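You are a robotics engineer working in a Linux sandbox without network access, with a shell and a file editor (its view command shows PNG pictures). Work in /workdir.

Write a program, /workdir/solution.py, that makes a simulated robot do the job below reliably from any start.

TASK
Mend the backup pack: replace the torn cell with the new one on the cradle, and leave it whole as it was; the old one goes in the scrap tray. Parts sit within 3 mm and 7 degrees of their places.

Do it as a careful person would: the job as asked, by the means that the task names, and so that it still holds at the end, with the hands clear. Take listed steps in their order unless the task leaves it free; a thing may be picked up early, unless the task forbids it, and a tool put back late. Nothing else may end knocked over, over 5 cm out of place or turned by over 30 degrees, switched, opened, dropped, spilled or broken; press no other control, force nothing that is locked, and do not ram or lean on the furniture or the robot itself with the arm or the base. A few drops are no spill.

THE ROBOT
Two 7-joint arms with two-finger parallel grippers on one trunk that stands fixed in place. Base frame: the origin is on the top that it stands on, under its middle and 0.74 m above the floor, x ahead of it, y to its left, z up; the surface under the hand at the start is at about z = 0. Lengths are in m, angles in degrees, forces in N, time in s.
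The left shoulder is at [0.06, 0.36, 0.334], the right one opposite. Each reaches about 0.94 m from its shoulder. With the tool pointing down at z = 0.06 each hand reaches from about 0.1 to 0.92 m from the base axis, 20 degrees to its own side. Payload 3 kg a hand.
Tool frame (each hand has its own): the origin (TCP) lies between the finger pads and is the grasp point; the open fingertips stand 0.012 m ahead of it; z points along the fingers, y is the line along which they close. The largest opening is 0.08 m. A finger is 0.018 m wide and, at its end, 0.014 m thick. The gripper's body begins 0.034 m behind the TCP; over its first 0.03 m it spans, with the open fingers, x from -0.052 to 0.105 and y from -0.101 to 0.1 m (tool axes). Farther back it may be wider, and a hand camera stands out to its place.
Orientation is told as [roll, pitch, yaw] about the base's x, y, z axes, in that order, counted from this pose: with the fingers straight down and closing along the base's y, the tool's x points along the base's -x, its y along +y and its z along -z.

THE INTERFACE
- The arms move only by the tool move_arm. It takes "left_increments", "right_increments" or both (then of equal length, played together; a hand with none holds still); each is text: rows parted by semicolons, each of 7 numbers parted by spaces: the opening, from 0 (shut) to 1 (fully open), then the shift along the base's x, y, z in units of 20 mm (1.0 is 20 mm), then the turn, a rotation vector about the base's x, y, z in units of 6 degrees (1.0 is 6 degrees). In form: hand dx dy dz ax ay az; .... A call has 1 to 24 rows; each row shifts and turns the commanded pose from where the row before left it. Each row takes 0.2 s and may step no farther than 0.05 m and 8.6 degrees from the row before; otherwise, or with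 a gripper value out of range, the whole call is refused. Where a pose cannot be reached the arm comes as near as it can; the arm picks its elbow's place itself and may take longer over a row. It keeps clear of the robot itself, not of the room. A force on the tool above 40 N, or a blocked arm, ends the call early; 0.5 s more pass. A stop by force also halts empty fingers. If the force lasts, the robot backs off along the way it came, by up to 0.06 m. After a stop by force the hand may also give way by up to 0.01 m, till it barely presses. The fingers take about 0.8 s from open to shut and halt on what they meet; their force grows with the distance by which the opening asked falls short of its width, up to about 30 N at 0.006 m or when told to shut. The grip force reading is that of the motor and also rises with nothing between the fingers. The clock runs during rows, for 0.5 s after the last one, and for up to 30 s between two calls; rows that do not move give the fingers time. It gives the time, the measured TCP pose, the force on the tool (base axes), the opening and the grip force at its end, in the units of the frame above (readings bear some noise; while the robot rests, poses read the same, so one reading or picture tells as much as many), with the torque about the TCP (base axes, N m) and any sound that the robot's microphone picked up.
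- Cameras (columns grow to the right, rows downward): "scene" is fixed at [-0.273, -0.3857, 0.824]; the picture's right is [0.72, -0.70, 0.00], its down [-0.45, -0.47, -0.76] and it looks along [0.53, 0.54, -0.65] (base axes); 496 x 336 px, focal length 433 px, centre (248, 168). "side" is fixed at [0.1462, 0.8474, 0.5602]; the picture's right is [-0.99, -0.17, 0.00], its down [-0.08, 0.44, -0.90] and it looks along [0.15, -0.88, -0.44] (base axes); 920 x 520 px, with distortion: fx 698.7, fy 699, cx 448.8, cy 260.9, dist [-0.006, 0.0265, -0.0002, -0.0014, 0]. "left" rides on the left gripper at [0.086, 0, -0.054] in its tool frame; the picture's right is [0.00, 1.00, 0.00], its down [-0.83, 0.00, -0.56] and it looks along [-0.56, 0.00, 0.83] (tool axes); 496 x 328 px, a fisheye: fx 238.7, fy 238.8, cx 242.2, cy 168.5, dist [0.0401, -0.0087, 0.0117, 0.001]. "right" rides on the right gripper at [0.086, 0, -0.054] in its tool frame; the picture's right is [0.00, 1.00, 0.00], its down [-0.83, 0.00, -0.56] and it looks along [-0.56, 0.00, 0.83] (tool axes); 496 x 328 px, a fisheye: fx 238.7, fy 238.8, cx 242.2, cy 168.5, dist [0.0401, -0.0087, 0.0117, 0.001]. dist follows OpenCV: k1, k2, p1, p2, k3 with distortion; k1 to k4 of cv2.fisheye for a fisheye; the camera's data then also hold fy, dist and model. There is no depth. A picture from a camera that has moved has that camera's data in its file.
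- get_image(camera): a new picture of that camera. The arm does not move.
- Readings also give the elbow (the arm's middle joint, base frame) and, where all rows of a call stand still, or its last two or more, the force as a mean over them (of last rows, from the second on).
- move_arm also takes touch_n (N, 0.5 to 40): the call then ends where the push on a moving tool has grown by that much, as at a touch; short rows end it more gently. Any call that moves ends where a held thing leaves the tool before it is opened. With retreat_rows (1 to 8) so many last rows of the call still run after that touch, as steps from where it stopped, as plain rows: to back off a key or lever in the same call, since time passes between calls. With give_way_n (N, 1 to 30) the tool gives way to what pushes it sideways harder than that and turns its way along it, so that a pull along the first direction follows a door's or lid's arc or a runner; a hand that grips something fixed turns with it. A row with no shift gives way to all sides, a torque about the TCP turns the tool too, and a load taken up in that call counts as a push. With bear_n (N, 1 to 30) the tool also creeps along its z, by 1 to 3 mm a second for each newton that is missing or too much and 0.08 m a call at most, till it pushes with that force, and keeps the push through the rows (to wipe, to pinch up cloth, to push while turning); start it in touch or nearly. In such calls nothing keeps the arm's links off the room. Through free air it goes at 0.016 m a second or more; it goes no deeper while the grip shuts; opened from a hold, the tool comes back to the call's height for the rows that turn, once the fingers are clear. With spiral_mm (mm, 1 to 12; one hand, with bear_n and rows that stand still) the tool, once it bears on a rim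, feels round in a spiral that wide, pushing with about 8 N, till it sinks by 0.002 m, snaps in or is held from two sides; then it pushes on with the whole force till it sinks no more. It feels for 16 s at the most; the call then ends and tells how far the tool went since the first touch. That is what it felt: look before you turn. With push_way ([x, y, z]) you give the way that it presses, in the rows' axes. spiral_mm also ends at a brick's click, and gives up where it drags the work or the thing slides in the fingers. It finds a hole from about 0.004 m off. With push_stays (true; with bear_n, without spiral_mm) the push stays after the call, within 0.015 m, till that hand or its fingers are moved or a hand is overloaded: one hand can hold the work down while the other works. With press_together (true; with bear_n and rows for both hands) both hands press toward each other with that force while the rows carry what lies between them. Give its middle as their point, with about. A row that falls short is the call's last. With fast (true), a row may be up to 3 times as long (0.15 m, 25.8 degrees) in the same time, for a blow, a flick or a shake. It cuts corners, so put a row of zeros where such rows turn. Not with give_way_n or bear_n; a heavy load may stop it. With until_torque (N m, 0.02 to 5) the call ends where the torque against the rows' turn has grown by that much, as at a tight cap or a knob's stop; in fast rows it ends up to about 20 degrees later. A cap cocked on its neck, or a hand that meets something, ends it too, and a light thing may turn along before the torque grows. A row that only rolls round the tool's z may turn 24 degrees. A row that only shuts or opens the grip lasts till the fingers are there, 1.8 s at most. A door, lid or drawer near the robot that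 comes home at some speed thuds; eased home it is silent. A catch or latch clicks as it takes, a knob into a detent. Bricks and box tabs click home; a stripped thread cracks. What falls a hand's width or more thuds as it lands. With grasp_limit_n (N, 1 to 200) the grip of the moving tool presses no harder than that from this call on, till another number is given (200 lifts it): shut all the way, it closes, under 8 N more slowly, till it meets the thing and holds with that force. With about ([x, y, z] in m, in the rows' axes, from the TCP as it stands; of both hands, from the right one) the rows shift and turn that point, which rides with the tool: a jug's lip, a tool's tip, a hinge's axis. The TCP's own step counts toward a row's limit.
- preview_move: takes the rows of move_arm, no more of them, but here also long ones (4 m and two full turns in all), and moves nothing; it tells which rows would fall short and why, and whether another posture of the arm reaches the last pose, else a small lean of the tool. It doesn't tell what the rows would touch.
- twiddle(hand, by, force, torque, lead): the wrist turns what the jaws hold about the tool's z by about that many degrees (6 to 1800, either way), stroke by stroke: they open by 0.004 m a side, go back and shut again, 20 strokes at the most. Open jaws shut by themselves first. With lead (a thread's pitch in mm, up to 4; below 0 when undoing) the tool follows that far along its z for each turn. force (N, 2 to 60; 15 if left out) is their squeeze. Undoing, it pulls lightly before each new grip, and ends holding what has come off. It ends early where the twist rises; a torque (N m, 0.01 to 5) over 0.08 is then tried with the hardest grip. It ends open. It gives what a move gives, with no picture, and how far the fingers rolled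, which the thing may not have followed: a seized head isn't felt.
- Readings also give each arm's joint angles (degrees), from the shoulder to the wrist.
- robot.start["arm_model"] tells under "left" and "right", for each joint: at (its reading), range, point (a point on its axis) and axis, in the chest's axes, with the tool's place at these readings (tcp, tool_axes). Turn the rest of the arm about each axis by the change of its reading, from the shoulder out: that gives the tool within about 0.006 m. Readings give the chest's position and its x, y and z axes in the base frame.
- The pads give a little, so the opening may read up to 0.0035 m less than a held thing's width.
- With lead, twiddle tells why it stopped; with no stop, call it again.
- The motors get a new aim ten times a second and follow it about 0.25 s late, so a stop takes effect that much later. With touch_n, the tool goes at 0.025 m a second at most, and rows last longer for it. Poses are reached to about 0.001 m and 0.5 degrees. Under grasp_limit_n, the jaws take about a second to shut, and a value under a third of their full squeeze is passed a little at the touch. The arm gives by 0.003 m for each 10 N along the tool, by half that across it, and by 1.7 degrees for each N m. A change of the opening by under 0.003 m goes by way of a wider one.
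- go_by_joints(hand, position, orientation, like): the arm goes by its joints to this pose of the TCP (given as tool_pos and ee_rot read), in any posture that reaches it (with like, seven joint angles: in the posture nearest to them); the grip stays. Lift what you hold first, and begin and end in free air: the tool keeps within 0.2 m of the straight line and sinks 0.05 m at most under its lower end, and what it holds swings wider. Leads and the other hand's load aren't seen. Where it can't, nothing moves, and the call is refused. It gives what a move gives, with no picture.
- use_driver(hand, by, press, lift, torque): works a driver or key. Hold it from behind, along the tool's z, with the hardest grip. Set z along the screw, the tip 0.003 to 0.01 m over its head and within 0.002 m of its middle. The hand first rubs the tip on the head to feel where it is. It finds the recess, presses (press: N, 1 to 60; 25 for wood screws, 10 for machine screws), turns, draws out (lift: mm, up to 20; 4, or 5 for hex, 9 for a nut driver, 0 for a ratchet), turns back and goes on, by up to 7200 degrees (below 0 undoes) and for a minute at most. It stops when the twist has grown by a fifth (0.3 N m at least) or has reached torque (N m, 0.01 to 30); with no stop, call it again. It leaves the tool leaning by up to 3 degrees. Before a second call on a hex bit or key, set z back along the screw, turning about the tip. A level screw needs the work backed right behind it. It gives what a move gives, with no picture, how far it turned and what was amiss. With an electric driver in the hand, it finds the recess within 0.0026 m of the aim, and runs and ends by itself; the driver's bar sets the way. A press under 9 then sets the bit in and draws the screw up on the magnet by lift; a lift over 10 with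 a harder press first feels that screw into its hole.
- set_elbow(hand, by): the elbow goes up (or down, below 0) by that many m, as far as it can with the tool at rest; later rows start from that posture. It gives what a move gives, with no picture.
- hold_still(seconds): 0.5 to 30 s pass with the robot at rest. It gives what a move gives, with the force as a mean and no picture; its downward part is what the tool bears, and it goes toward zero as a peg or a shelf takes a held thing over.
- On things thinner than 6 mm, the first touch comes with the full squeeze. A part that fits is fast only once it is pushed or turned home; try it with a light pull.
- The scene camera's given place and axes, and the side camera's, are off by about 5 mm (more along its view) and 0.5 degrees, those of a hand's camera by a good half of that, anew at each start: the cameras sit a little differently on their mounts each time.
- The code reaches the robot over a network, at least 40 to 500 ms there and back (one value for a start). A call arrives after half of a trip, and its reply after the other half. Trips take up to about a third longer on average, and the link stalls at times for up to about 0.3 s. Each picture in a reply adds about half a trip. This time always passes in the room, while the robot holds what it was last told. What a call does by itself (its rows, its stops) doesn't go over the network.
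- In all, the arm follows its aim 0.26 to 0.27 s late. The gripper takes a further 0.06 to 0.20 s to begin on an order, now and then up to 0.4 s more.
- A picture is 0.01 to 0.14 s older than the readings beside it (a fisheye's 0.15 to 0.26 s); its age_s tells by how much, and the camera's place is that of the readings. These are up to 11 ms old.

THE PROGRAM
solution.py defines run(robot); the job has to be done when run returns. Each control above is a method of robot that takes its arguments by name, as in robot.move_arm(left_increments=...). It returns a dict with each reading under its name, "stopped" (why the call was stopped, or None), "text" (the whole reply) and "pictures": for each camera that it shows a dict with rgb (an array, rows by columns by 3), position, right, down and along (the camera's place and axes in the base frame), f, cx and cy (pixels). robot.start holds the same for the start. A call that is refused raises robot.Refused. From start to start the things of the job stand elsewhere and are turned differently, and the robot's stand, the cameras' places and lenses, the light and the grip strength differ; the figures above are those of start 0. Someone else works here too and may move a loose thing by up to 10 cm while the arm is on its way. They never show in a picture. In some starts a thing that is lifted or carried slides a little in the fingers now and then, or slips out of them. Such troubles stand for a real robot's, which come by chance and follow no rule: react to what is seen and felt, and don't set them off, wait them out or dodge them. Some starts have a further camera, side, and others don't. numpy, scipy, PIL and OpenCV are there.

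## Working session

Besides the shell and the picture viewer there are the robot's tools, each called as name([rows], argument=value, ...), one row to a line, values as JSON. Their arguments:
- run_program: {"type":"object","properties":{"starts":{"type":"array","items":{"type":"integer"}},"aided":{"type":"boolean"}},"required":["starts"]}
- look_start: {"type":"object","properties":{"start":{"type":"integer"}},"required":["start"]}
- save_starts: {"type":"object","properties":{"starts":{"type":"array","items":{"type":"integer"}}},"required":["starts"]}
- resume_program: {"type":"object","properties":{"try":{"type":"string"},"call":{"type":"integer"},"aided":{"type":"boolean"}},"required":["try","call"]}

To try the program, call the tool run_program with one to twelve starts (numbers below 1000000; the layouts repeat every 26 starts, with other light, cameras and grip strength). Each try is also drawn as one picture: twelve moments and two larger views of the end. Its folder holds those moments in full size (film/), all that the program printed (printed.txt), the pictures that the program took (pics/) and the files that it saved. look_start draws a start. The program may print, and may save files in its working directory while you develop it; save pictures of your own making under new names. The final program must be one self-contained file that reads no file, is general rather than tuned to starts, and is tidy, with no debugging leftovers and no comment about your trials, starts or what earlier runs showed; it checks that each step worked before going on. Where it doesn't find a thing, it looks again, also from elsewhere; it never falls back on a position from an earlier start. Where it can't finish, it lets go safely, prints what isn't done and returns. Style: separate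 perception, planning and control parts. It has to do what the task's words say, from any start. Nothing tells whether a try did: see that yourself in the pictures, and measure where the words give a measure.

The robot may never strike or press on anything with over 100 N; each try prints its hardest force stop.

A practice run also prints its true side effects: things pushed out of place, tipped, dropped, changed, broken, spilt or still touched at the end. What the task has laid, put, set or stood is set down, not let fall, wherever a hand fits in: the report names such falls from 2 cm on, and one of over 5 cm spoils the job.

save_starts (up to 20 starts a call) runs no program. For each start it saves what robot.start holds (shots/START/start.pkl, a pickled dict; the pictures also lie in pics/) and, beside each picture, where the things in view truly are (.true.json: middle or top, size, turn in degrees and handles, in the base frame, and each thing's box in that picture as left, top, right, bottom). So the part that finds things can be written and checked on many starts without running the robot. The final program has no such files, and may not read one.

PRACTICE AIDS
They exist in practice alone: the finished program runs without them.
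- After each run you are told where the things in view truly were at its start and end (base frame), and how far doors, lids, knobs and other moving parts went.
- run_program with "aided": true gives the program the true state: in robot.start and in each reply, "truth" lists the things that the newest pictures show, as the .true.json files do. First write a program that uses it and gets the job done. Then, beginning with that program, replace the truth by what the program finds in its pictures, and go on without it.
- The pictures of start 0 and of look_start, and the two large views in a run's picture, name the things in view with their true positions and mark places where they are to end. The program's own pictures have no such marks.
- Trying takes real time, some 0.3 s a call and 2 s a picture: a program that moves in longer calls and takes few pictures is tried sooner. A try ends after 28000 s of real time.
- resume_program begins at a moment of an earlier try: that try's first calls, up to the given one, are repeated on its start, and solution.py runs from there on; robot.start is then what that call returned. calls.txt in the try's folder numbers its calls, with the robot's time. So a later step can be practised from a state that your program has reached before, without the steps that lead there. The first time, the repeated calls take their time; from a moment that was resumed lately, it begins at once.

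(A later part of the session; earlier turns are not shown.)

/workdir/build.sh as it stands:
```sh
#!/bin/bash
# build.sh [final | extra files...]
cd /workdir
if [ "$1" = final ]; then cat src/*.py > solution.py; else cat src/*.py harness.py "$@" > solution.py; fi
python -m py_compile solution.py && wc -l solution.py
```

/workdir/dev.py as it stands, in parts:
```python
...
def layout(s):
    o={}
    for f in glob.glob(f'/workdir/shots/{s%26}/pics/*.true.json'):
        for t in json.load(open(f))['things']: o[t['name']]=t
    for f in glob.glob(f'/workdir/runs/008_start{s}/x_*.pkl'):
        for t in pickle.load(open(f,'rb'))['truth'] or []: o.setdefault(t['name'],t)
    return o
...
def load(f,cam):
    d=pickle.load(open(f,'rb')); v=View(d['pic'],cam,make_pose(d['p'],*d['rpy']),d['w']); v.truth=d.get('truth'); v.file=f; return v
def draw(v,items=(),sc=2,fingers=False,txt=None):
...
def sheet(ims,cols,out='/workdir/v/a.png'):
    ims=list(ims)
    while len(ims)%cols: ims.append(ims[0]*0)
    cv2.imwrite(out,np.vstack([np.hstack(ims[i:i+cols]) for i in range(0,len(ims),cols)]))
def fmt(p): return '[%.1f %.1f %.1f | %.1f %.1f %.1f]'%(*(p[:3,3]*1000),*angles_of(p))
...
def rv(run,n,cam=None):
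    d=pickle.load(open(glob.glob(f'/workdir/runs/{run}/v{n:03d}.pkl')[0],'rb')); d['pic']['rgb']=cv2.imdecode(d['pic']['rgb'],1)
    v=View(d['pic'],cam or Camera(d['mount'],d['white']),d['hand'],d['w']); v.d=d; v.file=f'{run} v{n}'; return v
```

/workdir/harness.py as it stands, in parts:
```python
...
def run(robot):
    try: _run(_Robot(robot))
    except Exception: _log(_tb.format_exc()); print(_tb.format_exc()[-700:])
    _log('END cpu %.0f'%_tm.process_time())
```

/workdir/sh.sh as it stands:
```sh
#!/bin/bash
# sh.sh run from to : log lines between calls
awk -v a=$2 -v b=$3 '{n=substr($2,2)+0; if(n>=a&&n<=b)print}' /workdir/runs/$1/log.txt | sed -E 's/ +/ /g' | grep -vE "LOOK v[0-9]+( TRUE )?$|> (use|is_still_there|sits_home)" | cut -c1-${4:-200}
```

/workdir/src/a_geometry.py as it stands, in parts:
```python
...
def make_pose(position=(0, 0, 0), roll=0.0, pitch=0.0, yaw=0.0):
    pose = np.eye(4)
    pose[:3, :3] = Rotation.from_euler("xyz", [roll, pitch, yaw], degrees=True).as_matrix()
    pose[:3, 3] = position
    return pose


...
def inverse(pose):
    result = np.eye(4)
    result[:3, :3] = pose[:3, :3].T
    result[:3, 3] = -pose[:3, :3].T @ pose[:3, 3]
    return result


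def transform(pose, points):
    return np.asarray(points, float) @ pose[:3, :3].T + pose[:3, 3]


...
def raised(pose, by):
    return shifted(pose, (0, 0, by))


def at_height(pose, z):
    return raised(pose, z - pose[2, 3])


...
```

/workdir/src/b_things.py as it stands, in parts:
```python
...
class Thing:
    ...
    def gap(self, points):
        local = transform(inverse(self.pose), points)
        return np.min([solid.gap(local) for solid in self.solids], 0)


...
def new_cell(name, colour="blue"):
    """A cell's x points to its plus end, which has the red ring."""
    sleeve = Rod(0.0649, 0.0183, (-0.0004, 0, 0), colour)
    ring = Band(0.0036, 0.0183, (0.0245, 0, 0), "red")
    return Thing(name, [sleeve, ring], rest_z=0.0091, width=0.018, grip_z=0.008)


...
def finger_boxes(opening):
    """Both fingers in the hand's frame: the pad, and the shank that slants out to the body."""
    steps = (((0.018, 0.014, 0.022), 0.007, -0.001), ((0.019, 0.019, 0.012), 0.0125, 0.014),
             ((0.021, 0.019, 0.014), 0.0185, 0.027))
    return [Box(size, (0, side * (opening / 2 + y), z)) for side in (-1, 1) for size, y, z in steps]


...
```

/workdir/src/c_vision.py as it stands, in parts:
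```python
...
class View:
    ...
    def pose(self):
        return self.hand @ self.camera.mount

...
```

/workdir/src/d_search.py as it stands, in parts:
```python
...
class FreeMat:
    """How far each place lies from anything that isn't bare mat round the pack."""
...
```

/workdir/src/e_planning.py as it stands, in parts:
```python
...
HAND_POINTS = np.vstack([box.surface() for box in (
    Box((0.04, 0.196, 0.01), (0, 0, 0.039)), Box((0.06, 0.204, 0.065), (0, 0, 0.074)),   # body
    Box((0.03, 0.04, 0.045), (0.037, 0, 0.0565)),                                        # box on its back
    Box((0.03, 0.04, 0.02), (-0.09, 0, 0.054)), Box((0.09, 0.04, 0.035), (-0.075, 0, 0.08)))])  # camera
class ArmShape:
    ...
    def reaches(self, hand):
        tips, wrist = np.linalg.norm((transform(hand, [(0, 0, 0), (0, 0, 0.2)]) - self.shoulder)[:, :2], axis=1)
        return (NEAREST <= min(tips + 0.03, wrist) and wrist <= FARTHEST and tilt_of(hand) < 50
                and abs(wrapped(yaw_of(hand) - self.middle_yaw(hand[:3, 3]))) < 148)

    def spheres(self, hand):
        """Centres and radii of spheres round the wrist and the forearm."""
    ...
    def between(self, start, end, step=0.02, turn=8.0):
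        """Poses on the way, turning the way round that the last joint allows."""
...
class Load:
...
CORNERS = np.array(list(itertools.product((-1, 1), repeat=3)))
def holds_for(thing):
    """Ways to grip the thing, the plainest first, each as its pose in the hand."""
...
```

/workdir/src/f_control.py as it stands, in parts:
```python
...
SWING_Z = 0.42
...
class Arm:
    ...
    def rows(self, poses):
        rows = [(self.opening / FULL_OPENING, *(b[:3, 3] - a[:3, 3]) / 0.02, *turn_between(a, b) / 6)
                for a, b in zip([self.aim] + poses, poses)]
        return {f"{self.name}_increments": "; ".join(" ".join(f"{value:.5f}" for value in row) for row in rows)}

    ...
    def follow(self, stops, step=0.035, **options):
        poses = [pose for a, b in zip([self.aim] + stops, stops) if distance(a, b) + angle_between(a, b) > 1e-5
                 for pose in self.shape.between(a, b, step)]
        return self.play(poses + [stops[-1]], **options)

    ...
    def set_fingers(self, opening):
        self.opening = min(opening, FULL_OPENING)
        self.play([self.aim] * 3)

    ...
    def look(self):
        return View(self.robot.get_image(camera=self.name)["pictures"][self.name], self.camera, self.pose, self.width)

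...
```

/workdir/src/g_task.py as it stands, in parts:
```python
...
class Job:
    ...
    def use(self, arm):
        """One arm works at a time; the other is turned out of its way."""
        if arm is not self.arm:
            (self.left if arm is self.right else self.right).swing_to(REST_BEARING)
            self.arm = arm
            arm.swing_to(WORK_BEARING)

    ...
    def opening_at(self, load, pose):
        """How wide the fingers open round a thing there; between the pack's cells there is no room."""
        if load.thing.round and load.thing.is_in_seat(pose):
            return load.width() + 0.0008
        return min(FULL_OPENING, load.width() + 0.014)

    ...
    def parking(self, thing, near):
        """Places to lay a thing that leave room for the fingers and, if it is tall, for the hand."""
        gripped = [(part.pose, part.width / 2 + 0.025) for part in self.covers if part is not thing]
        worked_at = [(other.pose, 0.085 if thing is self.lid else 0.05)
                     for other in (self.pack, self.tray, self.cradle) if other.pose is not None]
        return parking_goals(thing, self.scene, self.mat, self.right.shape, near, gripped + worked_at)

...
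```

View /workdir/v/a.png

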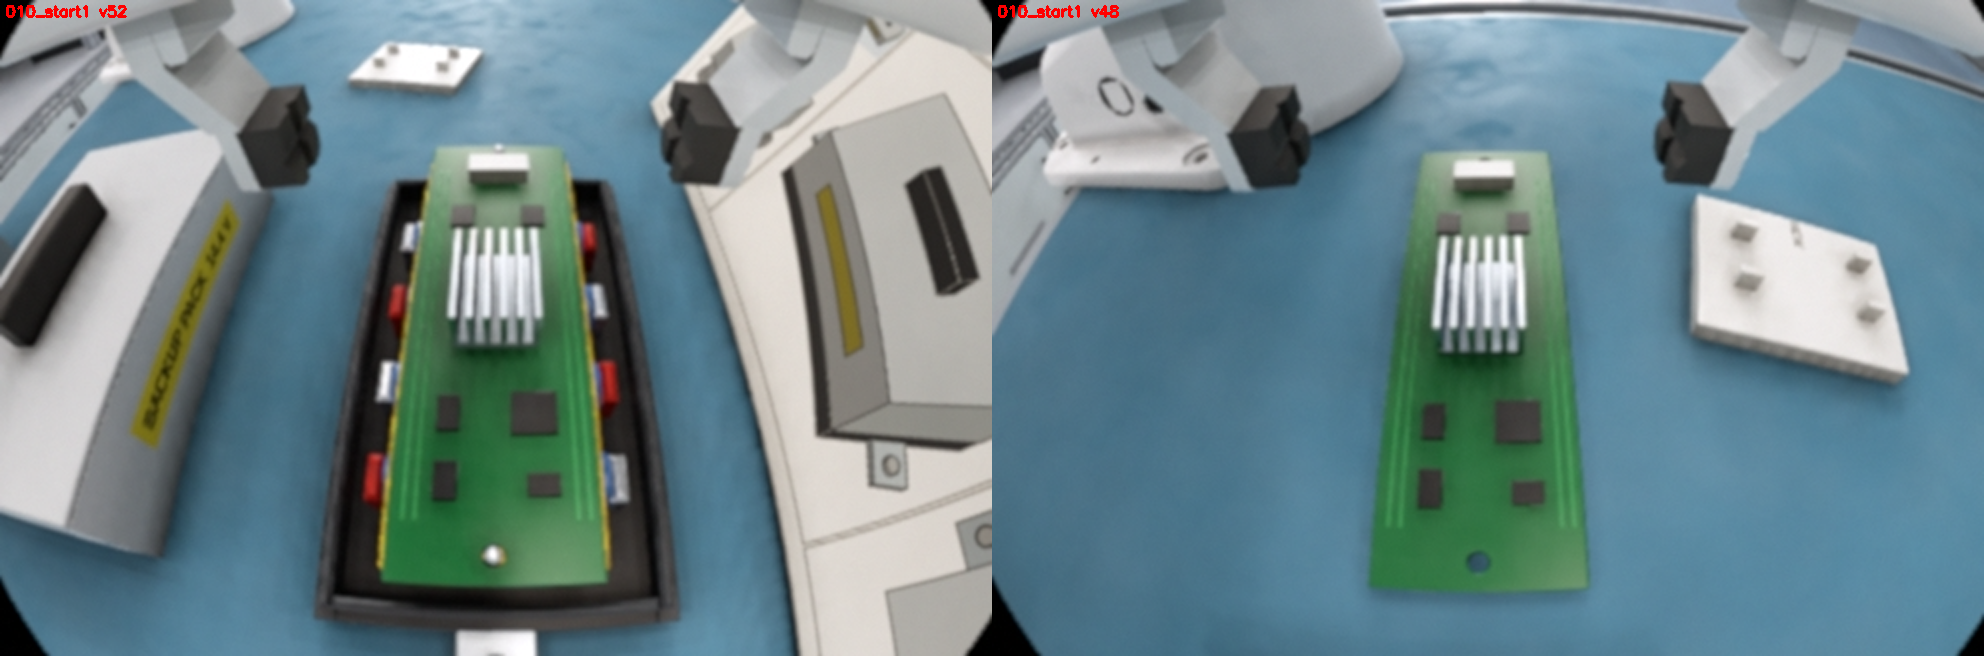

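```bash
cd /workdir && ./sh.sh 010_start7 173 197 210 | sed -E 's/ r\[[^]]*\]//' | grep -v "n1 p"; echo; ./sh.sh 010_start8 106 117 190; python - <<'E'
from dev import *
import re
ims=[draw(rv('010_start6',27))]
for n in (35,36,37):
    v=rv('010_start7',n); ims.append(draw(v,[(new_cell('').solids,rv('010_start7',38).d['poses']['new cell'])]))
sheet(ims,2)
E
```

```text
 302.4 #173 LOOK v34 TRUE cell [0.17, 0.188, 0.064] y-68.0 t90; cradle [0.17, 0.188, 0.008] y-67.0 t0
 302.4 #173 fit (v34) new cell n=50 [171.9 189.2 62.3|8.0 -0.3 21.8] share 0.69 like 1.00
 302.4 #173 = measure_hold(v34, new cell, [-0.1 0.0 -7.6|-0.0 -0.0 0.0]) -> [2.1 0.0 -8.9|0.0 -0.2 -0.2]
 302.4 #174 > seat([347.6 54.0 17.0|0.0 0.0 -0.3])
 306.9 #175 . r n11 p[305.1, 84.6, 86.2] F[-0.4, -0.4, 0.3] w0.0 ** stopped in row 10 (right hand): the held thing left the tool; the commanded pose is now the measured one
 306.9 #175 !! Mishap in seat: the new cell slipped out of the fingers
 308.7 #176 . r n5 p[304.7, 84.0, 130.5] F[-0.1, 0.0, 0.1] w0.0 
 308.7 #176 > pick_up(new cell, .)
 308.7 #177 = choose_grip(new cell, .) -> hold[0.0 0.0 -8.0|0.0 0.0 0.0]
 310.5 #178 . r n3 p[307.1, 84.5, 136.2] F[0.1, 0.7, -0.2] w79.5 
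 310.5 #179 fit (v35) new cell n=1 None share 0.08 like 0.50
 310.5 #179 fit (v35) new cell n=8 None share 0.01 like 0.50
 310.5 #179 = search((v35), new cell, (0.07735)) -> None
 310.5 #179 > find_again(new cell)
 313.4 #180 . r n7 p[358.7, 127.0, 153.1] F[-0.1, -0.4, 0.5] w79.5 
 315.9 #182 . r n6 p[357.6, 37.3, 154.5] F[0.8, -1.1, -0.2] w79.5 
 315.9 #183 fit (v36,v37) new cell n=32 [348.5 84.8 17.0|0.1 1.5 179.9] share 0.93 like 1.00
 315.9 #183 = search((v36,v37), new cell, [0.0091 0.0171 0.0351 0.0511], (8,8,8,10,10,5)) -> [348.5 84.8 17.0|0.1 1.5 179.9] cpu 1.3
 315.9 #183 = is_still_there -> False
 315.9 #184 = choose_grip(new cell, .) -> hold[0.0 0.0 -8.0|0.0 0.0 0.0]
 323.7 #185 . r n24 p[347.7, 79.6, 155.1] F[-0.8, -0.7, 0.0] w79.5 
 325.9 #186 . r n7 p[347.3, 85.0, 75.4] F[0.2, -0.8, 0.4] w79.5 
 325.9 #187 LOOK v38 TRUE cell [0.349, 0.085, 0.017] y-90.0 t90
 325.9 #187 fit (v38) new cell n=1 [347.8 85.4 17.0|-0.0 1.5 179.7] share 0.82 like 1.00
 325.9 #187 = is_still_there -> True
 328.3 #188 . r n3 p[347.2, 85.0, 75.3] F[0.3, -0.6, 0.2] w32.2 
 329.7 #189 . r n3 p[346.8, 85.5, 47.1] F[-0.2, 0.1, -1.3] w32.2 
 331.6 #190 . r n7 T p[346.7, 85.8, 38.3] F[0.5, 0.8, 3.0] w32.3 ** stopped in row 6 (right hand): TOUCH
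 331.6 #190 !! Mishap in pick_up: the fingers met something on their way to the new cell
 334.3 #191 . r n9 p[348.1, 84.4, 130.5] F[-0.5, 0.5, -0.6] w32.3 
 334.3 #191 > pick_up(new cell, .)
 334.3 #192 = choose_grip(new cell, .) -> hold[0.0 0.0 -8.0|0.0 0.0 0.0]
 336.5 #193 . r n5 p[345.9, 86.6, 76.4] F[0.5, -0.4, 0.2] w80.1 
 336.5 #194 LOOK v39 TRUE cell [0.349, 0.085, 0.017] y-90.0 t90
 336.5 #194 fit (v39) new cell n=1 [348.0 85.3 17.0|-0.0 1.5 179.6] share 0.83 like 1.00
 336.5 #194 = is_still_there -> True
 339.0 #195 . r n3 p[346.0, 86.5, 76.6] F[-1.2, 0.1, 0.2] w32.1 
 340.4 #196 . r n3 p[348.7, 84.5, 45.7] F[-0.5, -0.2, -0.2] w32.1 

 207.1 #106 > park([415.0 -300.0 13.3|0.0 0.0 0.8])
 214.8 #107 . r n24 p[407.5, -277.9, 89.3] r[-0.4, -0.8, 2.8] F[0.1, 1.0, 0.3] w11.5 
 216.4 #108 . r n3 p[417.3, -300.0, 64.9] r[0.1, -1.2, 0.3] F[-0.5, -0.3, -0.1] w11.5 
 216.4 #108 > set_down([415.0 -300.0 13.3|0.0 0.0 0.8])
 216.4 #109 LOOK v21 TRUE cell clip [0.417, -0.3, 0.055] y-180.0 t3
 216.4 #109 fit (v21) far clip n=50 [416.9 -300.1 64.5|0.0 -0.2 1.0] share 0.90 like 1.00
 216.4 #109 = measure_hold(v21, far clip, [-0.4 -0.2 -0.4|-0.0 1.0 0.6]) -> [-0.4 -0.1 -0.4|-0.1 1.0 0.7]
 219.2 #110 . r n3 p[414.3, -299.4, 47.8] r[-0.3, -0.6, -0.1] F[-0.3, 0.3, 0.7] w11.5 
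 220.6 #111 . r n8 T p[414.4, -299.5, 47.5] r[-0.2, -0.6, -0.2] F[-1.2, -0.1, 1.3] w11.5 ** stopped in row 2 (right hand): TOUCH
 222.1 #112 . r n3 p[413.8, -299.7, 77.4] r[0.0, -0.6, -0.2] F[0.5, -1.0, 0.8] w11.5 
 227.6 #113 . r n23 p[420.4, -58.2, 360.9] r[-0.1, 29.9, 0.0] F[0.5, 1.1, -0.5] w11.5 
 227.6 #114 LOOK v22 TRUE cell clip [0.416, -0.059, 0.352] y180.0 t30
 231.8 #115 . r n13 p[361.4, 159.6, 350.9] r[-0.2, 31.8, 14.8] F[-0.5, 0.3, 0.5] w11.5 
 231.8 #116 LOOK v23 TRUE cell clip [0.357, 0.159, 0.343] y-165.0 t32
 231.8 #116 fit (v22,v23) leaflet n=4 [426.4 -0.8 5.1|-3.4 -59.9 3.9] share 0.55 like 1.00
 231.8 #116 = search((v22,v23), leaflet, (0.0045)) -> [426.4 -0.8 5.1|-3.4 -59.9 3.9]
 231.8 #116 fit (v22,v23) scrap tray n=4 [307.2 -199.0 0.0|0.0 0.0 90.3] share 0.75 like 1.00
 231.8 #116 = search((v22,v23), scrap tray, (0)) -> [307.2 -199.0 0.0|0.0 0.0 90.3]
 231.8 #116 fit (v22,v23) cradle n=4 [193.8 249.8 0.0|0.0 0.0 164.7] share 0.73 like 1.00
 231.8 #116 = search((v22,v23), cradle, (0)) -> [193.8 249.8 0.0|0.0 0.0 164.7]
 231.8 #116 !! Mishap in set_down: something is in the way of the far clip
 234.4 #117 . r n2 p[361.1, 160.5, 361.3] r[-0.2, 31.8, 14.8] F[0.2, 0.5, -0.3] w11.5 
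 234.4 #117 > set_aside(far clip, ([415.0 -300.0 13.3|0.0 0.0 0.8],[265.0 20.0 13.3|0.0 0.0 90.8],[265.0 0.0 13.3|0.0 0.0 90.8],[265.0 40.0 13.3|0.0 0.0 90.8],[265.0 -20.0 13.3|0.0 0.0 90.8]
 234.4 #117 !! Mishap in set_aside: there is no place for the far clip
```

View /workdir/v/a.png

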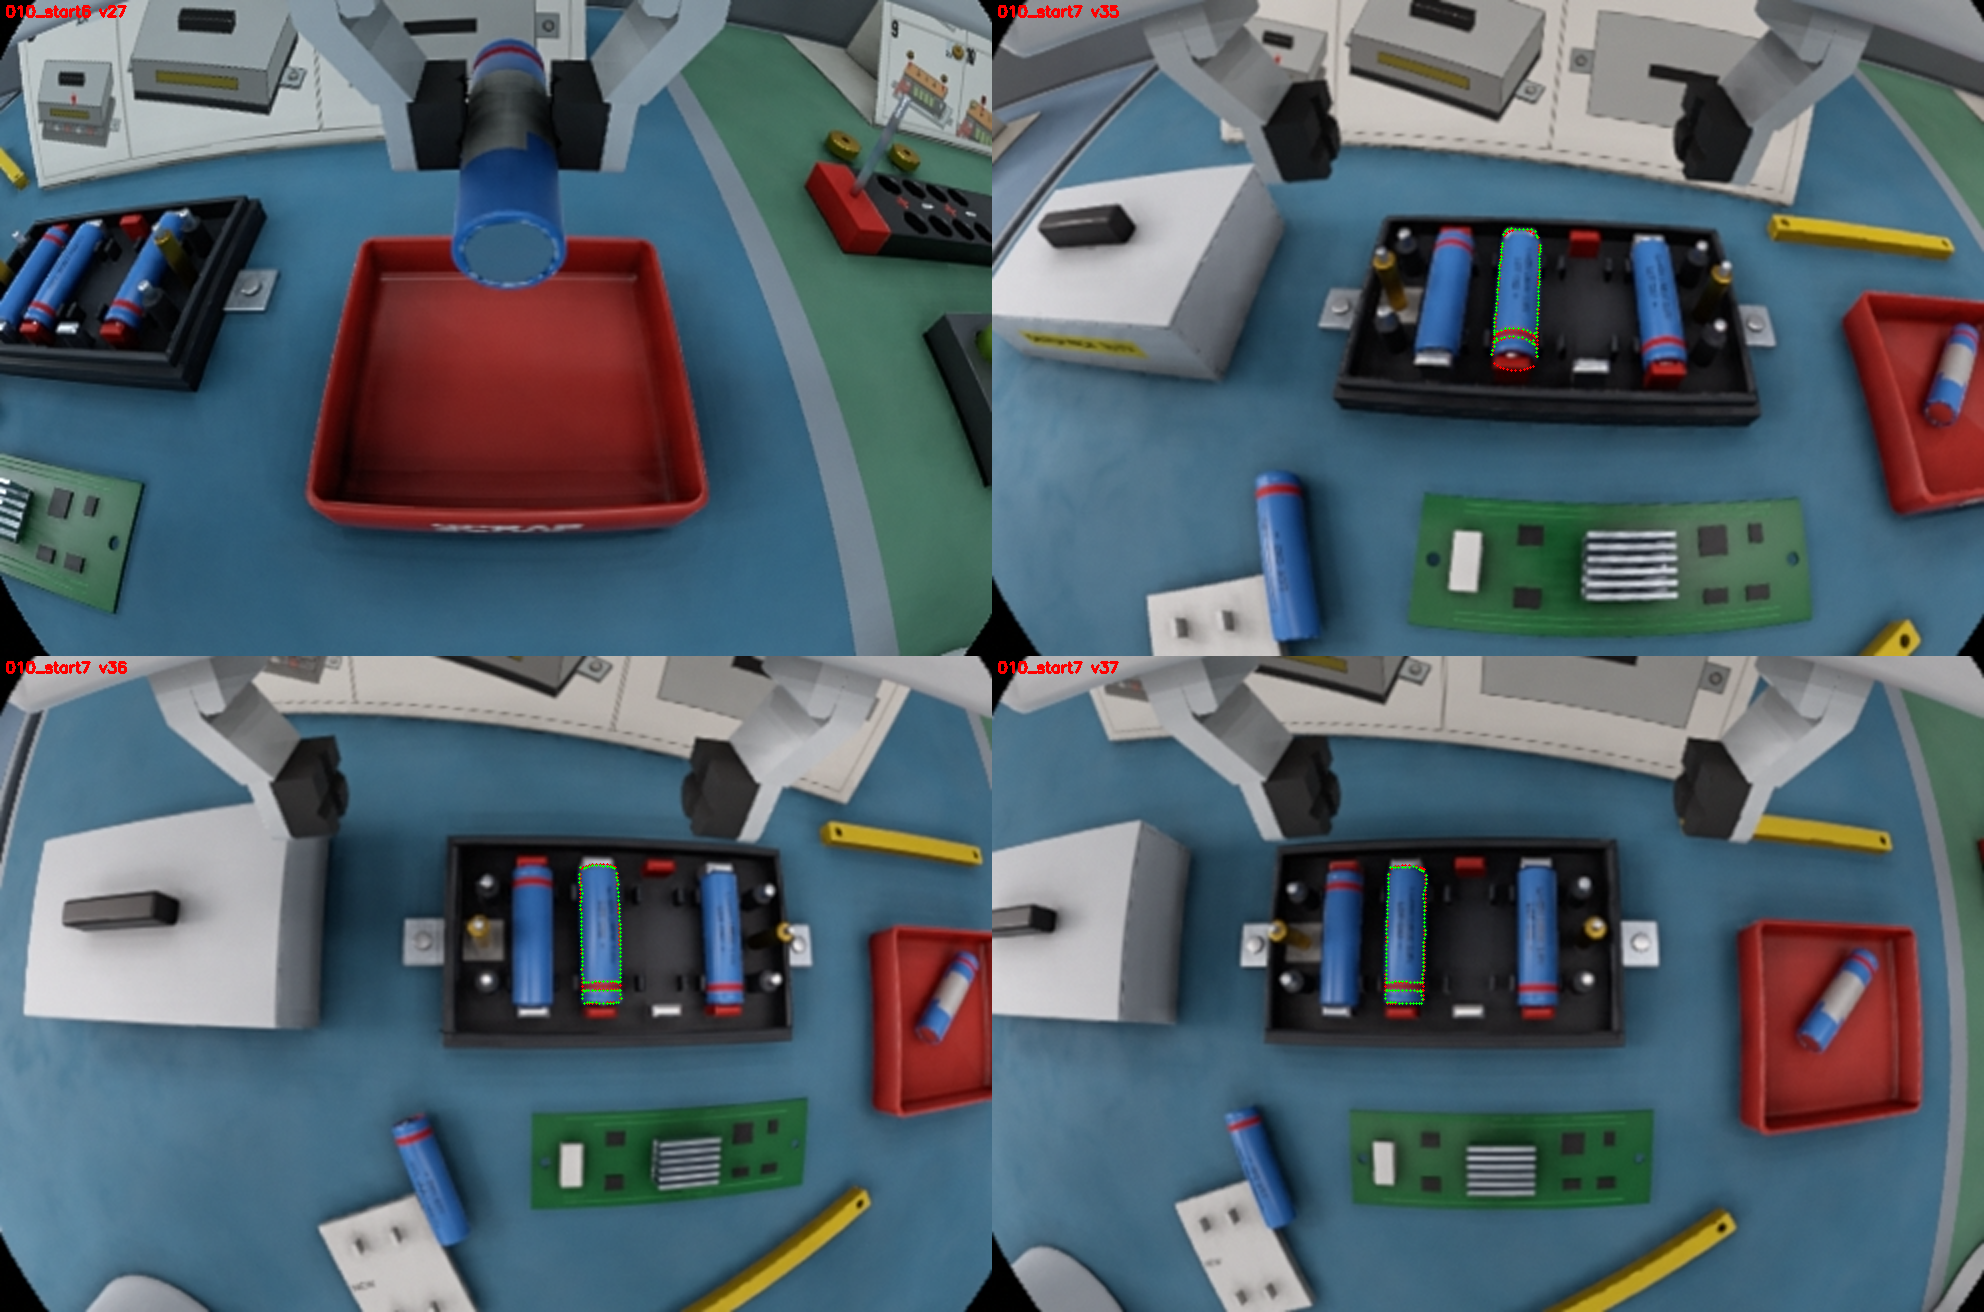

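```bash
cd /workdir && grep -E "preview" runs/010_start6/log.txt | head -3 | cut -c1-260; grep measure_hold runs/010_start7/log.txt | sed -E 's/ +/ /g' | cut -c1-150 | awk -F'measure_hold' '{print $2}' ; cat >> dev.py <<'E'
class _Fake:
    def __init__(s,start): s.start=start
def mkjob(run,n,mat=None):
    s=int(run.split('start')[1])%26
    j=Job(_Fake(pickle.load(open(f'/workdir/shots/{s}/start.pkl','rb')))); v=rv(run,n)
    for t in j.scene.things: t.pose=v.d['poses'].get(t.name); t.seat=v.d['seats'].get(t.name)
    j.arm=getattr(j,v.d['arm']); j.arm.pose=j.arm.aim=v.hand; j.arm.width=v.opening; j.arm.camera=v.camera
    if mat: j.mat=FreeMat([rv(run,k) for k in mat],j.pack)
    return j,v
def why(scene,shape,hand,opening,load=None):
    c,r=shape.spheres(hand); tips=np.vstack([b.centre+b.half*CORNERS for b in finger_boxes(opening)])
    sets=[('arm',c,r),('hand',transform(hand,HAND_POINTS),0),('tips',transform(hand,tips),0)]
    if load: sets.append(('load',transform(hand@load.hold,load.thing.surface),0))
    out=[]
    for i,o in enumerate(scene.fixed+[t for t in scene.things if t.pose is not None and not(load and t is load.thing)]):
        for n,p,rr in sets:
            g=o.gap(p)-rr
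            if g.min()<0.004: out.append('%s-%s[%d] %.0f'%(getattr(o,'name',i),n,g.argmin(),g.min()*1000))
    return out
E
python - <<'E'
from dev import *
import glob
n=max(int(f[-7:-4]) for f in glob.glob('runs/010_start6/v*.pkl'))
j,v=mkjob('010_start6',n); c=j.new_cell; print(fmt(c.pose))
for h in list(holds_for(c))[-14:-8]+list(holds_for(c))[:2]:
    L=Load(c,h); hand=c.pose@inverse(h); print(fmt(hand),j.right.shape.reaches(hand),[why(j.scene,j.right.shape,raised(hand,u),j.opening_at(L,c.pose),L) for u in (0,.09)])
j,v=mkjob('010_start8',23); c=j.clips[1]; L=Load(c,inverse(v.hand)@c.pose)
print([why(j.scene,j.right.shape,raised(v.hand,u),.012,L) for u in (0,.1,.3)], why(j.scene,j.right.shape,make_pose((.415,-.3,.0133)),.026,L),why(j.scene,j.right.shape,make_pose((.265,.02,.0133),yaw=90),.026,L))
for s in range(26):
    o=layout(s); c=o.get('cell') or o.get('cradle'); print(s,c and (c['centre'][:2],round(c['yaw']+90),round(np.hypot(c['centre'][0]-.06,c['centre'][1]-.36),3)),end='; ')
E
```

```text
 394.0 #217    preview: right hand would fall short: row 3, 4 (row 3: the arm would meet the robot's body; short by 0.036 m and 0.0 degrees; no clear posture reaches the last pose from here; it does with the tool turned by [
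 394.0 #218    preview: right hand would fall short: row 5, 6 (row 5: the arm would meet the robot's body; short by 0.034 m and 0.0 degrees; no clear posture reaches the last pose from here; it does with the tool turned by [
 394.0 #219    preview: right hand would fall short: row 3, 4 (row 3: the arm would meet the robot's body; short by 0.036 m and 0.0 degrees; no clear posture reaches the last pose from here; it does with the tool turned by [
(v11, lid, [-0.2 0.0 1.9|0.0 -0.1 -0.0]) -> [-0.1 -0.0 1.7|0.1 -0.2 -0.3] cpu 1.6
(v12, lid, [-0.1 -0.0 1.7|0.1 -0.2 -0.3]) -> [-0.1 -0.1 1.7|0.3 -0.2 -0.4] cpu 1.5
(v14, board, [-0.5 0.0 0.4|0.0 -0.3 0.0]) -> [-0.4 0.2 0.1|0.1 -0.5 -0.2] cpu 1.6
(v15, board, [-0.4 0.2 0.1|0.1 -0.5 -0.2]) -> [-0.4 0.2 0.1|0.1 -0.5 -0.3] cpu 1.6
(v17, near clip, [1.2 0.0 0.1|0.0 0.1 -0.0]) -> [0.4 0.3 -0.1|-0.0 2.6 -0.4]
(v18, near clip, [0.4 0.3 -0.1|-0.0 2.6 -0.4]) -> [0.1 0.3 2.1|-0.1 0.1 -0.4]
(v20, far clip, [0.0 0.0 1.0|0.0 -0.0 0.0]) -> [-0.2 0.3 1.2|0.0 1.8 -0.1]
(v21, far clip, [-0.2 0.3 1.2|0.0 1.8 -0.1]) -> [-0.7 0.3 1.3|-0.0 1.4 -0.3]
(v25, torn cell, [-0.3 0.0 -7.5|0.0 0.2 -0.0]) -> [-0.7 0.3 -7.5|0.0 1.9 -0.3]
(v27, torn cell, [-0.7 0.3 -7.5|0.0 1.9 -0.3]) -> [-0.4 0.2 -7.8|-0.0 1.4 -0.6] cpu 1.0
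(v34, new cell, [-0.1 0.0 -7.6|-0.0 -0.0 0.0]) -> [2.1 0.0 -8.9|0.0 -0.2 -0.2]
[105.5 186.4 16.1 | 0.0 1.0 20.8]
[105.6 186.5 24.1 | 1.0 0.0 110.8] True [['9-arm[12] 3', 'cradle-tips[6] 3', 'cradle-load[54] -8'], []]
[105.6 186.5 24.1 | -1.0 0.0 -69.2] False [['4-hand[576] -19', '5-hand[572] -14', '9-arm[12] 3', 'cradle-tips[24] 3', 'cradle-load[54] -8'], ['4-hand[576] -19', '6-hand[575] -17', '7-hand[578] -15']]
[105.0 188.3 25.1 | 1.0 12.0 111.1] True [['4-arm[0] 0', 'cradle-tips[6] 3', 'cradle-load[54] -8'], ['6-arm[3] 3']]
[106.3 184.7 25.1 | -1.0 12.0 -69.4] False [['4-hand[576] -2', '9-arm[11] 3', 'cradle-tips[28] 3', 'cradle-load[54] -8'], ['4-hand[576] -2', '6-hand[572] 1', '7-hand[576] 2']]
[106.3 184.7 25.1 | 1.0 -12.0 110.6] True [['9-arm[11] 3', 'cradle-tips[2] 3', 'cradle-load[54] -8'], []]
[105.0 188.3 25.1 | -1.0 -12.0 -68.9] False [['4-hand[579] -39', '5-hand[572] -37', 'cradle-tips[24] 3', 'cradle-load[54] -8'], ['4-hand[579] -39', '6-arm[3] 3', '6-hand[579] -32', '7-hand[579] -32']]
[105.6 186.5 24.1 | 0.0 1.0 20.8] True [['4-hand[358] -1', '5-hand[318] -7', '9-arm[12] 3', 'cradle-tips[4] 4', 'cradle-load[54] -8'], ['4-hand[358] -1', '6-hand[323] -1', '7-hand[359] 3']]
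[105.6 186.5 24.1 | 0.0 -1.0 -159.2] True [['4-hand[212] -1', '5-hand[248] -7', '9-arm[12] 3', 'cradle-tips[2] 4', 'cradle-load[54] -8'], ['4-hand[212] -1', '6-hand[253] -1', '7-hand[213] 3']]
[[], [], []] [] ['lid-hand[198] -3', 'lid-tips[42] -4', 'pack-tips[8] -5']
0 ([0.157, 0.165], -9, np.float64(0.218)); 1 ([0.287, 0.207], -16, np.float64(0.274)); 2 ([0.113, 0.163], -27, np.float64(0.204)); 3 ([0.334, 0.197], 19, np.float64(0.319)); 4 ([0.166, 0.173], 3, np.float64(0.215)); 5 ([0.138, 0.226], 32, np.float64(0.155)); 6 ([0.105, 0.186], 21, np.float64(0.18)); 7 ([0.17, 0.187], 23, np.float64(0.205)); 8 ([0.197, 0.249], -16, np.float64(0.176)); 9 ([0.164, 0.233], 23, np.float64(0.164)); 10 ([0.311, 0.22], -20, np.float64(0.287)); 11 ([0.135, 0.129], 2, np.float64(0.243)); 12 ([0.32, 0.207], 10, np.float64(0.302)); 13 ([0.216, 0.172], 8, np.float64(0.244)); 14 ([0.279, 0.281], -16, np.float64(0.233)); 15 ([0.376, 0.222], 27, np.float64(0.345)); 16 ([0.173, 0.21], 12, np.float64(0.188)); 17 ([0.095, 0.12], -22, np.float64(0.243)); 18 ([0.105, 0.126], -25, np.float64(0.238)); 19 ([0.108, 0.146], 36, np.float64(0.219)); 20 ([0.223, 0.236], 2, np.float64(0.205)); 21 ([0.149, 0.069], 28, np.float64(0.304)); 22 ([0.207, 0.262], 36, np.float64(0.177)); 23 ([0.211, 0.077], -14, np.float64(0.321)); 24 ([0.207, 0.173], -6, np.float64(0.238)); 25 ([0.266, 0.364], 31, np.float64(0.206)); 
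```

```bash
cd /workdir && grep -E "preview" runs/010_start6/log.txt | sed -E 's/ +/ /g' | cut -c1-150 | head -12; ./sh.sh 010_start6 208 216 | cut -c1-120; sed -n 1,60p t8.py | head -50; python - <<'E'
from dev import *
j,v=mkjob('010_start8',23,(22,23)); c=j.clips[1]; L=Load(c,inverse(v.hand)@c.pose)
print(len(j.parking(c,j.pack.pose)))
d=pickle.load(open('shots/6/start.pkl','rb')); am=d['arm_model']['right']
for k,x in am.items(): print(k,x)
E
```

```text
 394.0 #217 preview: right hand would fall short: row 3, 4 (row 3: the arm would meet the robot's body; short by 0.036 m and 0.0 degrees; no clear pos
 394.0 #218 preview: right hand would fall short: row 5, 6 (row 5: the arm would meet the robot's body; short by 0.034 m and 0.0 degrees; no clear pos
 394.0 #219 preview: right hand would fall short: row 3, 4 (row 3: the arm would meet the robot's body; short by 0.036 m and 0.0 degrees; no clear pos
 394.0 #220 preview: right hand would fall short: row 5, 6 (row 5: the arm would meet the robot's body; short by 0.034 m and 0.0 degrees; no clear pos
 403.4 #226 preview: right hand would fall short: row 3, 4 (row 3: the arm would meet the robot's body; short by 0.036 m and 0.0 degrees; no clear pos
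 403.4 #227 preview: right hand would fall short: row 5, 6 (row 5: the arm would meet the robot's body; short by 0.034 m and 0.0 degrees; no clear pos
 403.4 #228 preview: right hand would fall short: row 3, 4 (row 3: the arm would meet the robot's body; short by 0.036 m and 0.0 degrees; no clear pos
 403.4 #229 preview: right hand would fall short: row 5, 6 (row 5: the arm would meet the robot's body; short by 0.034 m and 0.0 degrees; no clear pos
 411.2 #235 preview: right hand would fall short: row 3, 4 (row 3: the arm would meet the robot's body; short by 0.036 m and 0.0 degrees; no clear pos
 411.2 #236 preview: right hand would fall short: row 5, 6 (row 5: the arm would meet the robot's body; short by 0.036 m and 0.0 degrees; no clear pos
 411.2 #237 preview: right hand would fall short: row 3, 4 (row 3: the arm would meet the robot's body; short by 0.036 m and 0.0 degrees; no clear pos
 411.2 #238 preview: right hand would fall short: row 5, 6 (row 5: the arm would meet the robot's body; short by 0.036 m and 0.0 degrees; no clear pos
 380.1 #208 . r n1 p[442.5, -38.6, 420.0] r[0.3, 0.1, 40.1] F[0.3, -0.3, 0.1] w25.0 
 384.1 #209 . r n12 p[419.2, -58.3, 360.2] r[-0.2, 29.8, 0.1] F[-0.3, -0.5, -0.1] w25.0 
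 387.2 #211 . r n10 p[360.8, 159.2, 349.7] r[-0.4, 32.0, 14.9] F[0.2, -0.2, 0.1] w25.0 
 387.2 #212 fit (v41,v42) leaflet n=4 [414.4 -35.3 6.0|3.5 -59.9 -1.0] share 0.75 like 1.00
 387.2 #212 = search((v41,v42), leaflet, (0.0045)) -> [414.4 -35.3 6.0|3.5 -59.9 -1.0]
 387.2 #212 fit (v41,v42) scrap tray n=4 [255.1 -201.9 0.0|0.0 0.0 90.0] share 0.73 like 1.00
 387.2 #212 = search((v41,v42), scrap tray, (0)) -> [255.1 -201.9 0.0|0.0 0.0 90.0]
 387.2 #212 fit (v41,v42) cradle n=4 [105.0 185.5 0.0|0.0 0.0 20.8] share 0.78 like 1.00
 387.2 #212 = search((v41,v42), cradle, (0)) -> [105.0 185.5 0.0|0.0 0.0 20.8]
 387.2 #212 > find_again(new cell)
 391.7 #213 . r n14 p[178.6, 231.1, 168.3] r[-0.4, 11.9, 0.0] F[-0.3, 0.7, -0.4] w25.0 
 394.0 #215 . r n6 p[155.3, 140.1, 152.2] r[-0.4, 28.0, 0.0] F[-0.3, 0.4, 0.3] w25.0 
 394.0 #216 fit (v43,v44) new cell n=32 [105.7 186.2 16.6|0.0 1.0 20.7] share 0.91 like 1.00
 394.0 #216 = search((v43,v44), new cell, [0.0091 0.0171 0.0351 0.0511], (8,8,8,10,10,5)) -> [105.7 186.2 16.6|0.0 1.0 2
 394.0 #216 > move(new cell, ., .)
 394.0 #216 > pick_up(new cell, .)
from dev import *
import time
class R:
    class Refused(Exception): pass
ims=[]
for s in STARTS:
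    r=R(); r.start=pickle.load(open(f'shots/{s}/start.pkl','rb')); j=Job(r); j.arm=j.right
    cam=calib(s,'r'); vs=[load(f'runs/008_start{s}/x_r{n}.pkl',cam) for n in('s0','s1')]; cl=calib(s,'l'); vs+=[load(f'runs/008_start{s}/x_l{n}.pkl',cl) for n in('s0','s1')]
    t=time.time(); p=search(vs,j.lid,[LID_Z]); j.lid.pose=j.lid.seat=p; j.pack.pose=at_height(p,0); j.survey(vs)
    j.board.seat=raised(j.pack.pose,BOARD_Z)
    for c,o in zip(j.clips,CLIP_OFFSETS): c.seat=j.pack.pose@make_pose((0,o,CLIP_Z))
    for c in j.covers: c.pose=c.seat
    S=lambda p:None if p is None else '(%.0f %.0f %.0f)'%(p[0,3]*1000,p[1,3]*1000,yaw_of(p))
    H=lambda g:None if g is None else g[0].name[0]+str(np.round(angles_of(inverse(g[1].hold))).astype(int))
    out=f'{s} leaf{S(j.leaflet.pose)} cr{S(j.cradle.pose)} %.1fs'%(time.time()-t); t=time.time()
    for c in j.covers:
        sp=j.thrifty_spot(j.covers[j.covers.index(c):]+[j.new_cell]); out+='!'*(sp is None); goals=j.parking(c,j.pack.pose) if sp is None else [sp]; g=next(j.grips(c,c.pose,goals),None)
        if g: c.pose=j.first_goal(g[0],g[1],goals)
        out+=f' {H(g)}{S(c.pose)}'
    j.torn_cell.pose=j.torn_cell.seat=j.pack.pose@make_pose((-.016,0,CELL_Z),yaw=-90)
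    out+=' torn'+str(H(next(j.grips(j.torn_cell,j.torn_cell.pose,tray_goals(j.torn_cell,j.tray)),None))); j.torn_cell.pose=None
    n=j.new_cell; n.pose=raised(j.cradle.pose,CELL_Z)
    for fl in(0,180):
        n.seat=j.torn_cell.seat@make_pose(yaw=fl); out+=' new'+str(H(next(j.grips(n,n.pose,seat_goals(n)),None)))
    print(out,'any',H(next(j.grips(n,n.pose),None)),'%.1fs'%(time.time()-t))
    im=cv2.cvtColor(cv2.resize((np.clip(j.mat.room*20,0,120)+60*(j.mat.room>0)).astype(np.uint8),None,fx=2,fy=2),8)
    for th in j.scene.things:
        if th.pose is not None:
            p=((transform(th.pose,th.surface)[:,:2]-j.mat.low)/.0025)[:,::-1].astype(np.int32); cv2.polylines(im,[cv2.convexHull(p)],True,(0,255,255) if th in j.covers else (0,0,255),1)
    im=im[::-1,::-1].copy(); cv2.putText(im,str(s),(5,20),0,.7,(0,255,0),2); ims.append(im)
sheet(ims,3)
264
at [8.0, -2.86, 4.43, 119.13, 0.24, 63.72, 12.31]
range [[-164.0, 164.0], [-99.0, 99.0], [-164.0, 164.0], [6.0, 174.0], [-164.0, 164.0], [-33.0, 179.0], [-209.0, 119.0]]
point [[0.06, -0.36, 0.0], [0.06, -0.36, 0.0], [0.0444, -0.3622, 0.3156], [0.1249, -0.3445, 0.3197], [0.4969, -0.2629, 0.2237], [0.4969, -0.2629, 0.2237], [0.5828, -0.2441, 0.1167]]
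axis [[0.0, 0.0, 1.0], [-0.1392, 0.9903, 0.0], [-0.0494, -0.0069, 0.9988], [-0.2151, 0.9766, -0.0039], [0.876, 0.1912, -0.4427], [-0.2133, 0.977, 0.0], [0.0, 0.0, -1.0]]
slides [False, False, False, False, False, False, False]
tcp [0.5828, -0.2441, 0.0167]
tool_axes [[-1.0, -0.0001, 0.0], [-0.0001, 1.0, 0.0], [0.0, 0.0, -1.0]]
```

View /workdir/runs/010_start6/film.png

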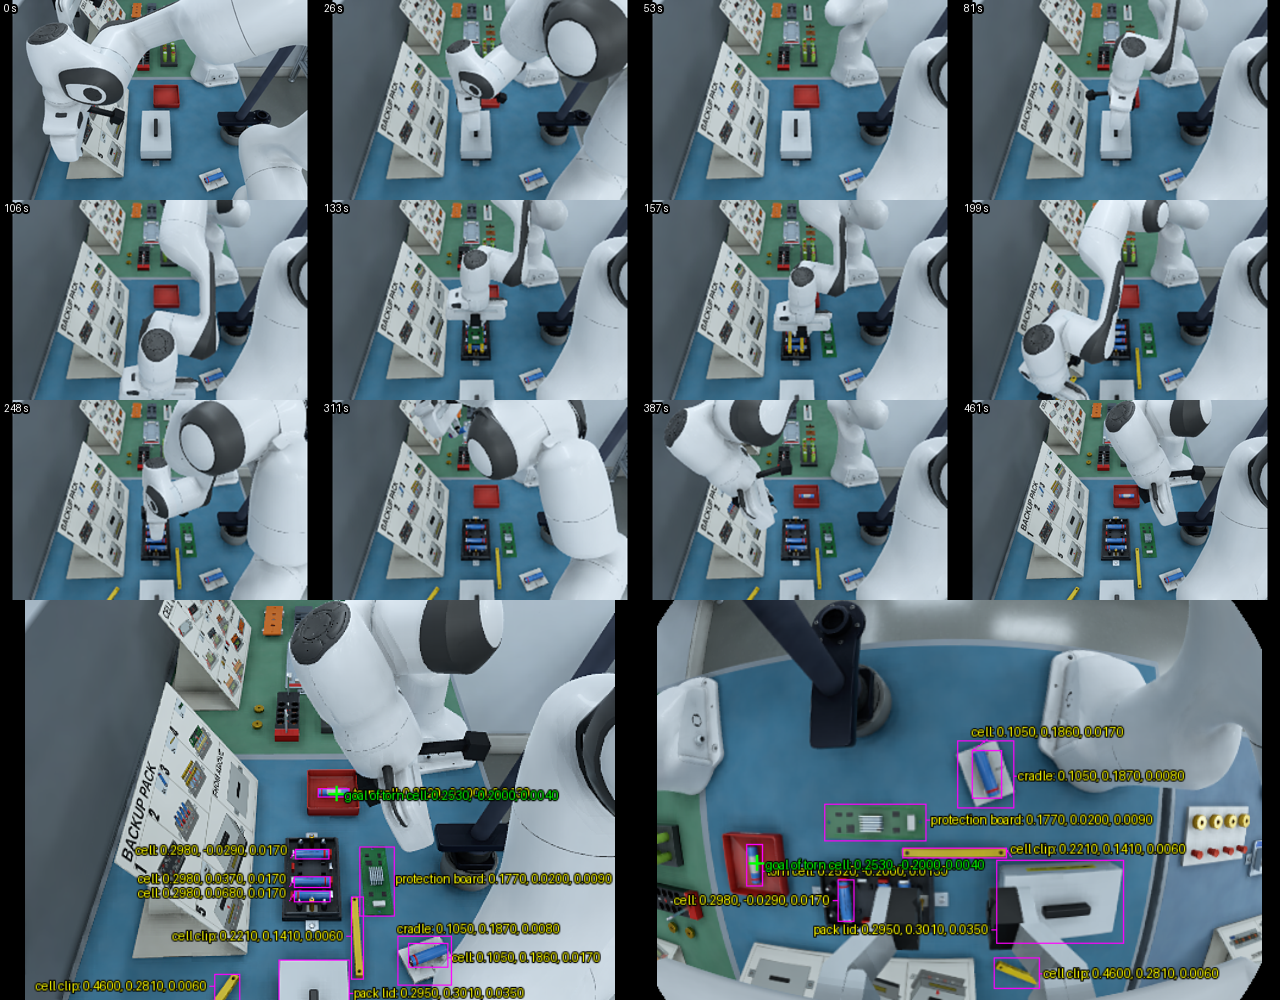

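```bash
cd /workdir && cat > probe1.py <<'E'

def _run(robot):
    job=Job(robot)
    for arm in (job.left,job.right): arm.follow([at_height(arm.aim,SWING_Z)])
    job.use(job.right); arm=job.right
    arm.follow([make_pose((0.27,0.08,0.42),yaw=90),make_pose((0.25,0.1,0.2),yaw=110)])
    arm.set_fingers(0.032)
    out=[]
    cells={5:(.138,.226,32),6:(.105,.186,21),2:(.113,.163,-27),17:(.095,.12,-22),18:(.105,.126,-25),19:(.108,.146,36),9:(.164,.233,23),11:(.135,.129,2),21:(.149,.069,28)}
    for s,(x,y,yaw) in cells.items():
        pose=make_pose((x,y,.017),yaw=yaw)
        ways=[(0,p,w) for p in (0,12,-12,24,-24,36,-36) for w in (0,180,90)]+[(r,p,w) for r in (10,-10) for p in (0,12,-12,24,-24) for w in (0,180,90)]
        for r,p,w in ways:
            hand=pose@make_pose(roll=r,pitch=p,yaw=w)@make_pose((0,0,.008))
            stops=[raised(hand,0.05),hand]
            poses=[q for a,b in zip([arm.aim]+stops,stops) for q in arm.shape.between(a,b,0.5,200)]
            t=robot.r.preview_move(**arm.rows(poses))['text']
            out.append((s,r,p,w,hand,t))
    _pk.dump(out,open('probe.pkl','wb'))
    for p in (make_pose((0.33,0.1,0.3),pitch=-20,yaw=20),make_pose((0.33,0.1,0.3),pitch=-20,yaw=200),make_pose((0.3,0.2,0.2),pitch=-30,yaw=215),make_pose((0.4,-.1,0.2),pitch=-30,yaw=170)):
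        arm.follow([p]); arm.look()
E
./build.sh probe1.py
```

```text
1493 solution.py
```

run_program(starts=[7], aided=true)

```text
start 7: the program ran to its end; ended at 179 s after 477 calls; force stops 0; side effects: none; picture: runs/011_start7/film.png
truly, at the start (base frame, m): cell middle [0.17, 0.187, 0.017], turned -67.0 degrees; pack lid middle [0.348, 0.07, 0.049], turned -90.0 degrees; scrap top [0.303, -0.15, 0.004], turned -90.0 degrees; pack leaflet middle [0.568, 0.107, 0.133], turned -99.0 degrees
truly, at the end (base frame, m): cell middle [0.17, 0.187, 0.017], turned -67.0 degrees; pack lid middle [0.348, 0.07, 0.049], turned -90.0 degrees; scrap top [0.303, -0.15, 0.004], turned -90.0 degrees; scrap tray middle [0.303, -0.15, 0.013], turned -90.0 degrees; pack leaflet middle [0.568, 0.107, 0.133], turned -99.0 degrees; module cell middle [0.303, -0.388, 0.037], turned 51.0 degrees; thumb nut middle [0.483, -0.39, 0.007], turned -90.0 degrees; module cell middle [0.263, -0.388, 0.037], turned -90.0 degrees; lower holder middle [0.408, -0.425, 0.043], turned -90.0 degrees; module cell middle [0.303, -0.426, 0.037], turned -43.0 degrees; module cell middle [0.263, -0.426, 0.037], turned 4.0 degrees; module cell middle [0.303, -0.464, 0.037], turned 145.0 degrees; cell caddy middle [0.283, -0.445, 0.01], turned -90.0 degrees; thumb nut middle [0.483, -0.455, 0.007], turned -90.0 degrees; cradle middle [0.17, 0.188, 0.008], turned -67.0 degrees; module cell middle [0.263, -0.464, 0.037], turned -168.0 degrees
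```

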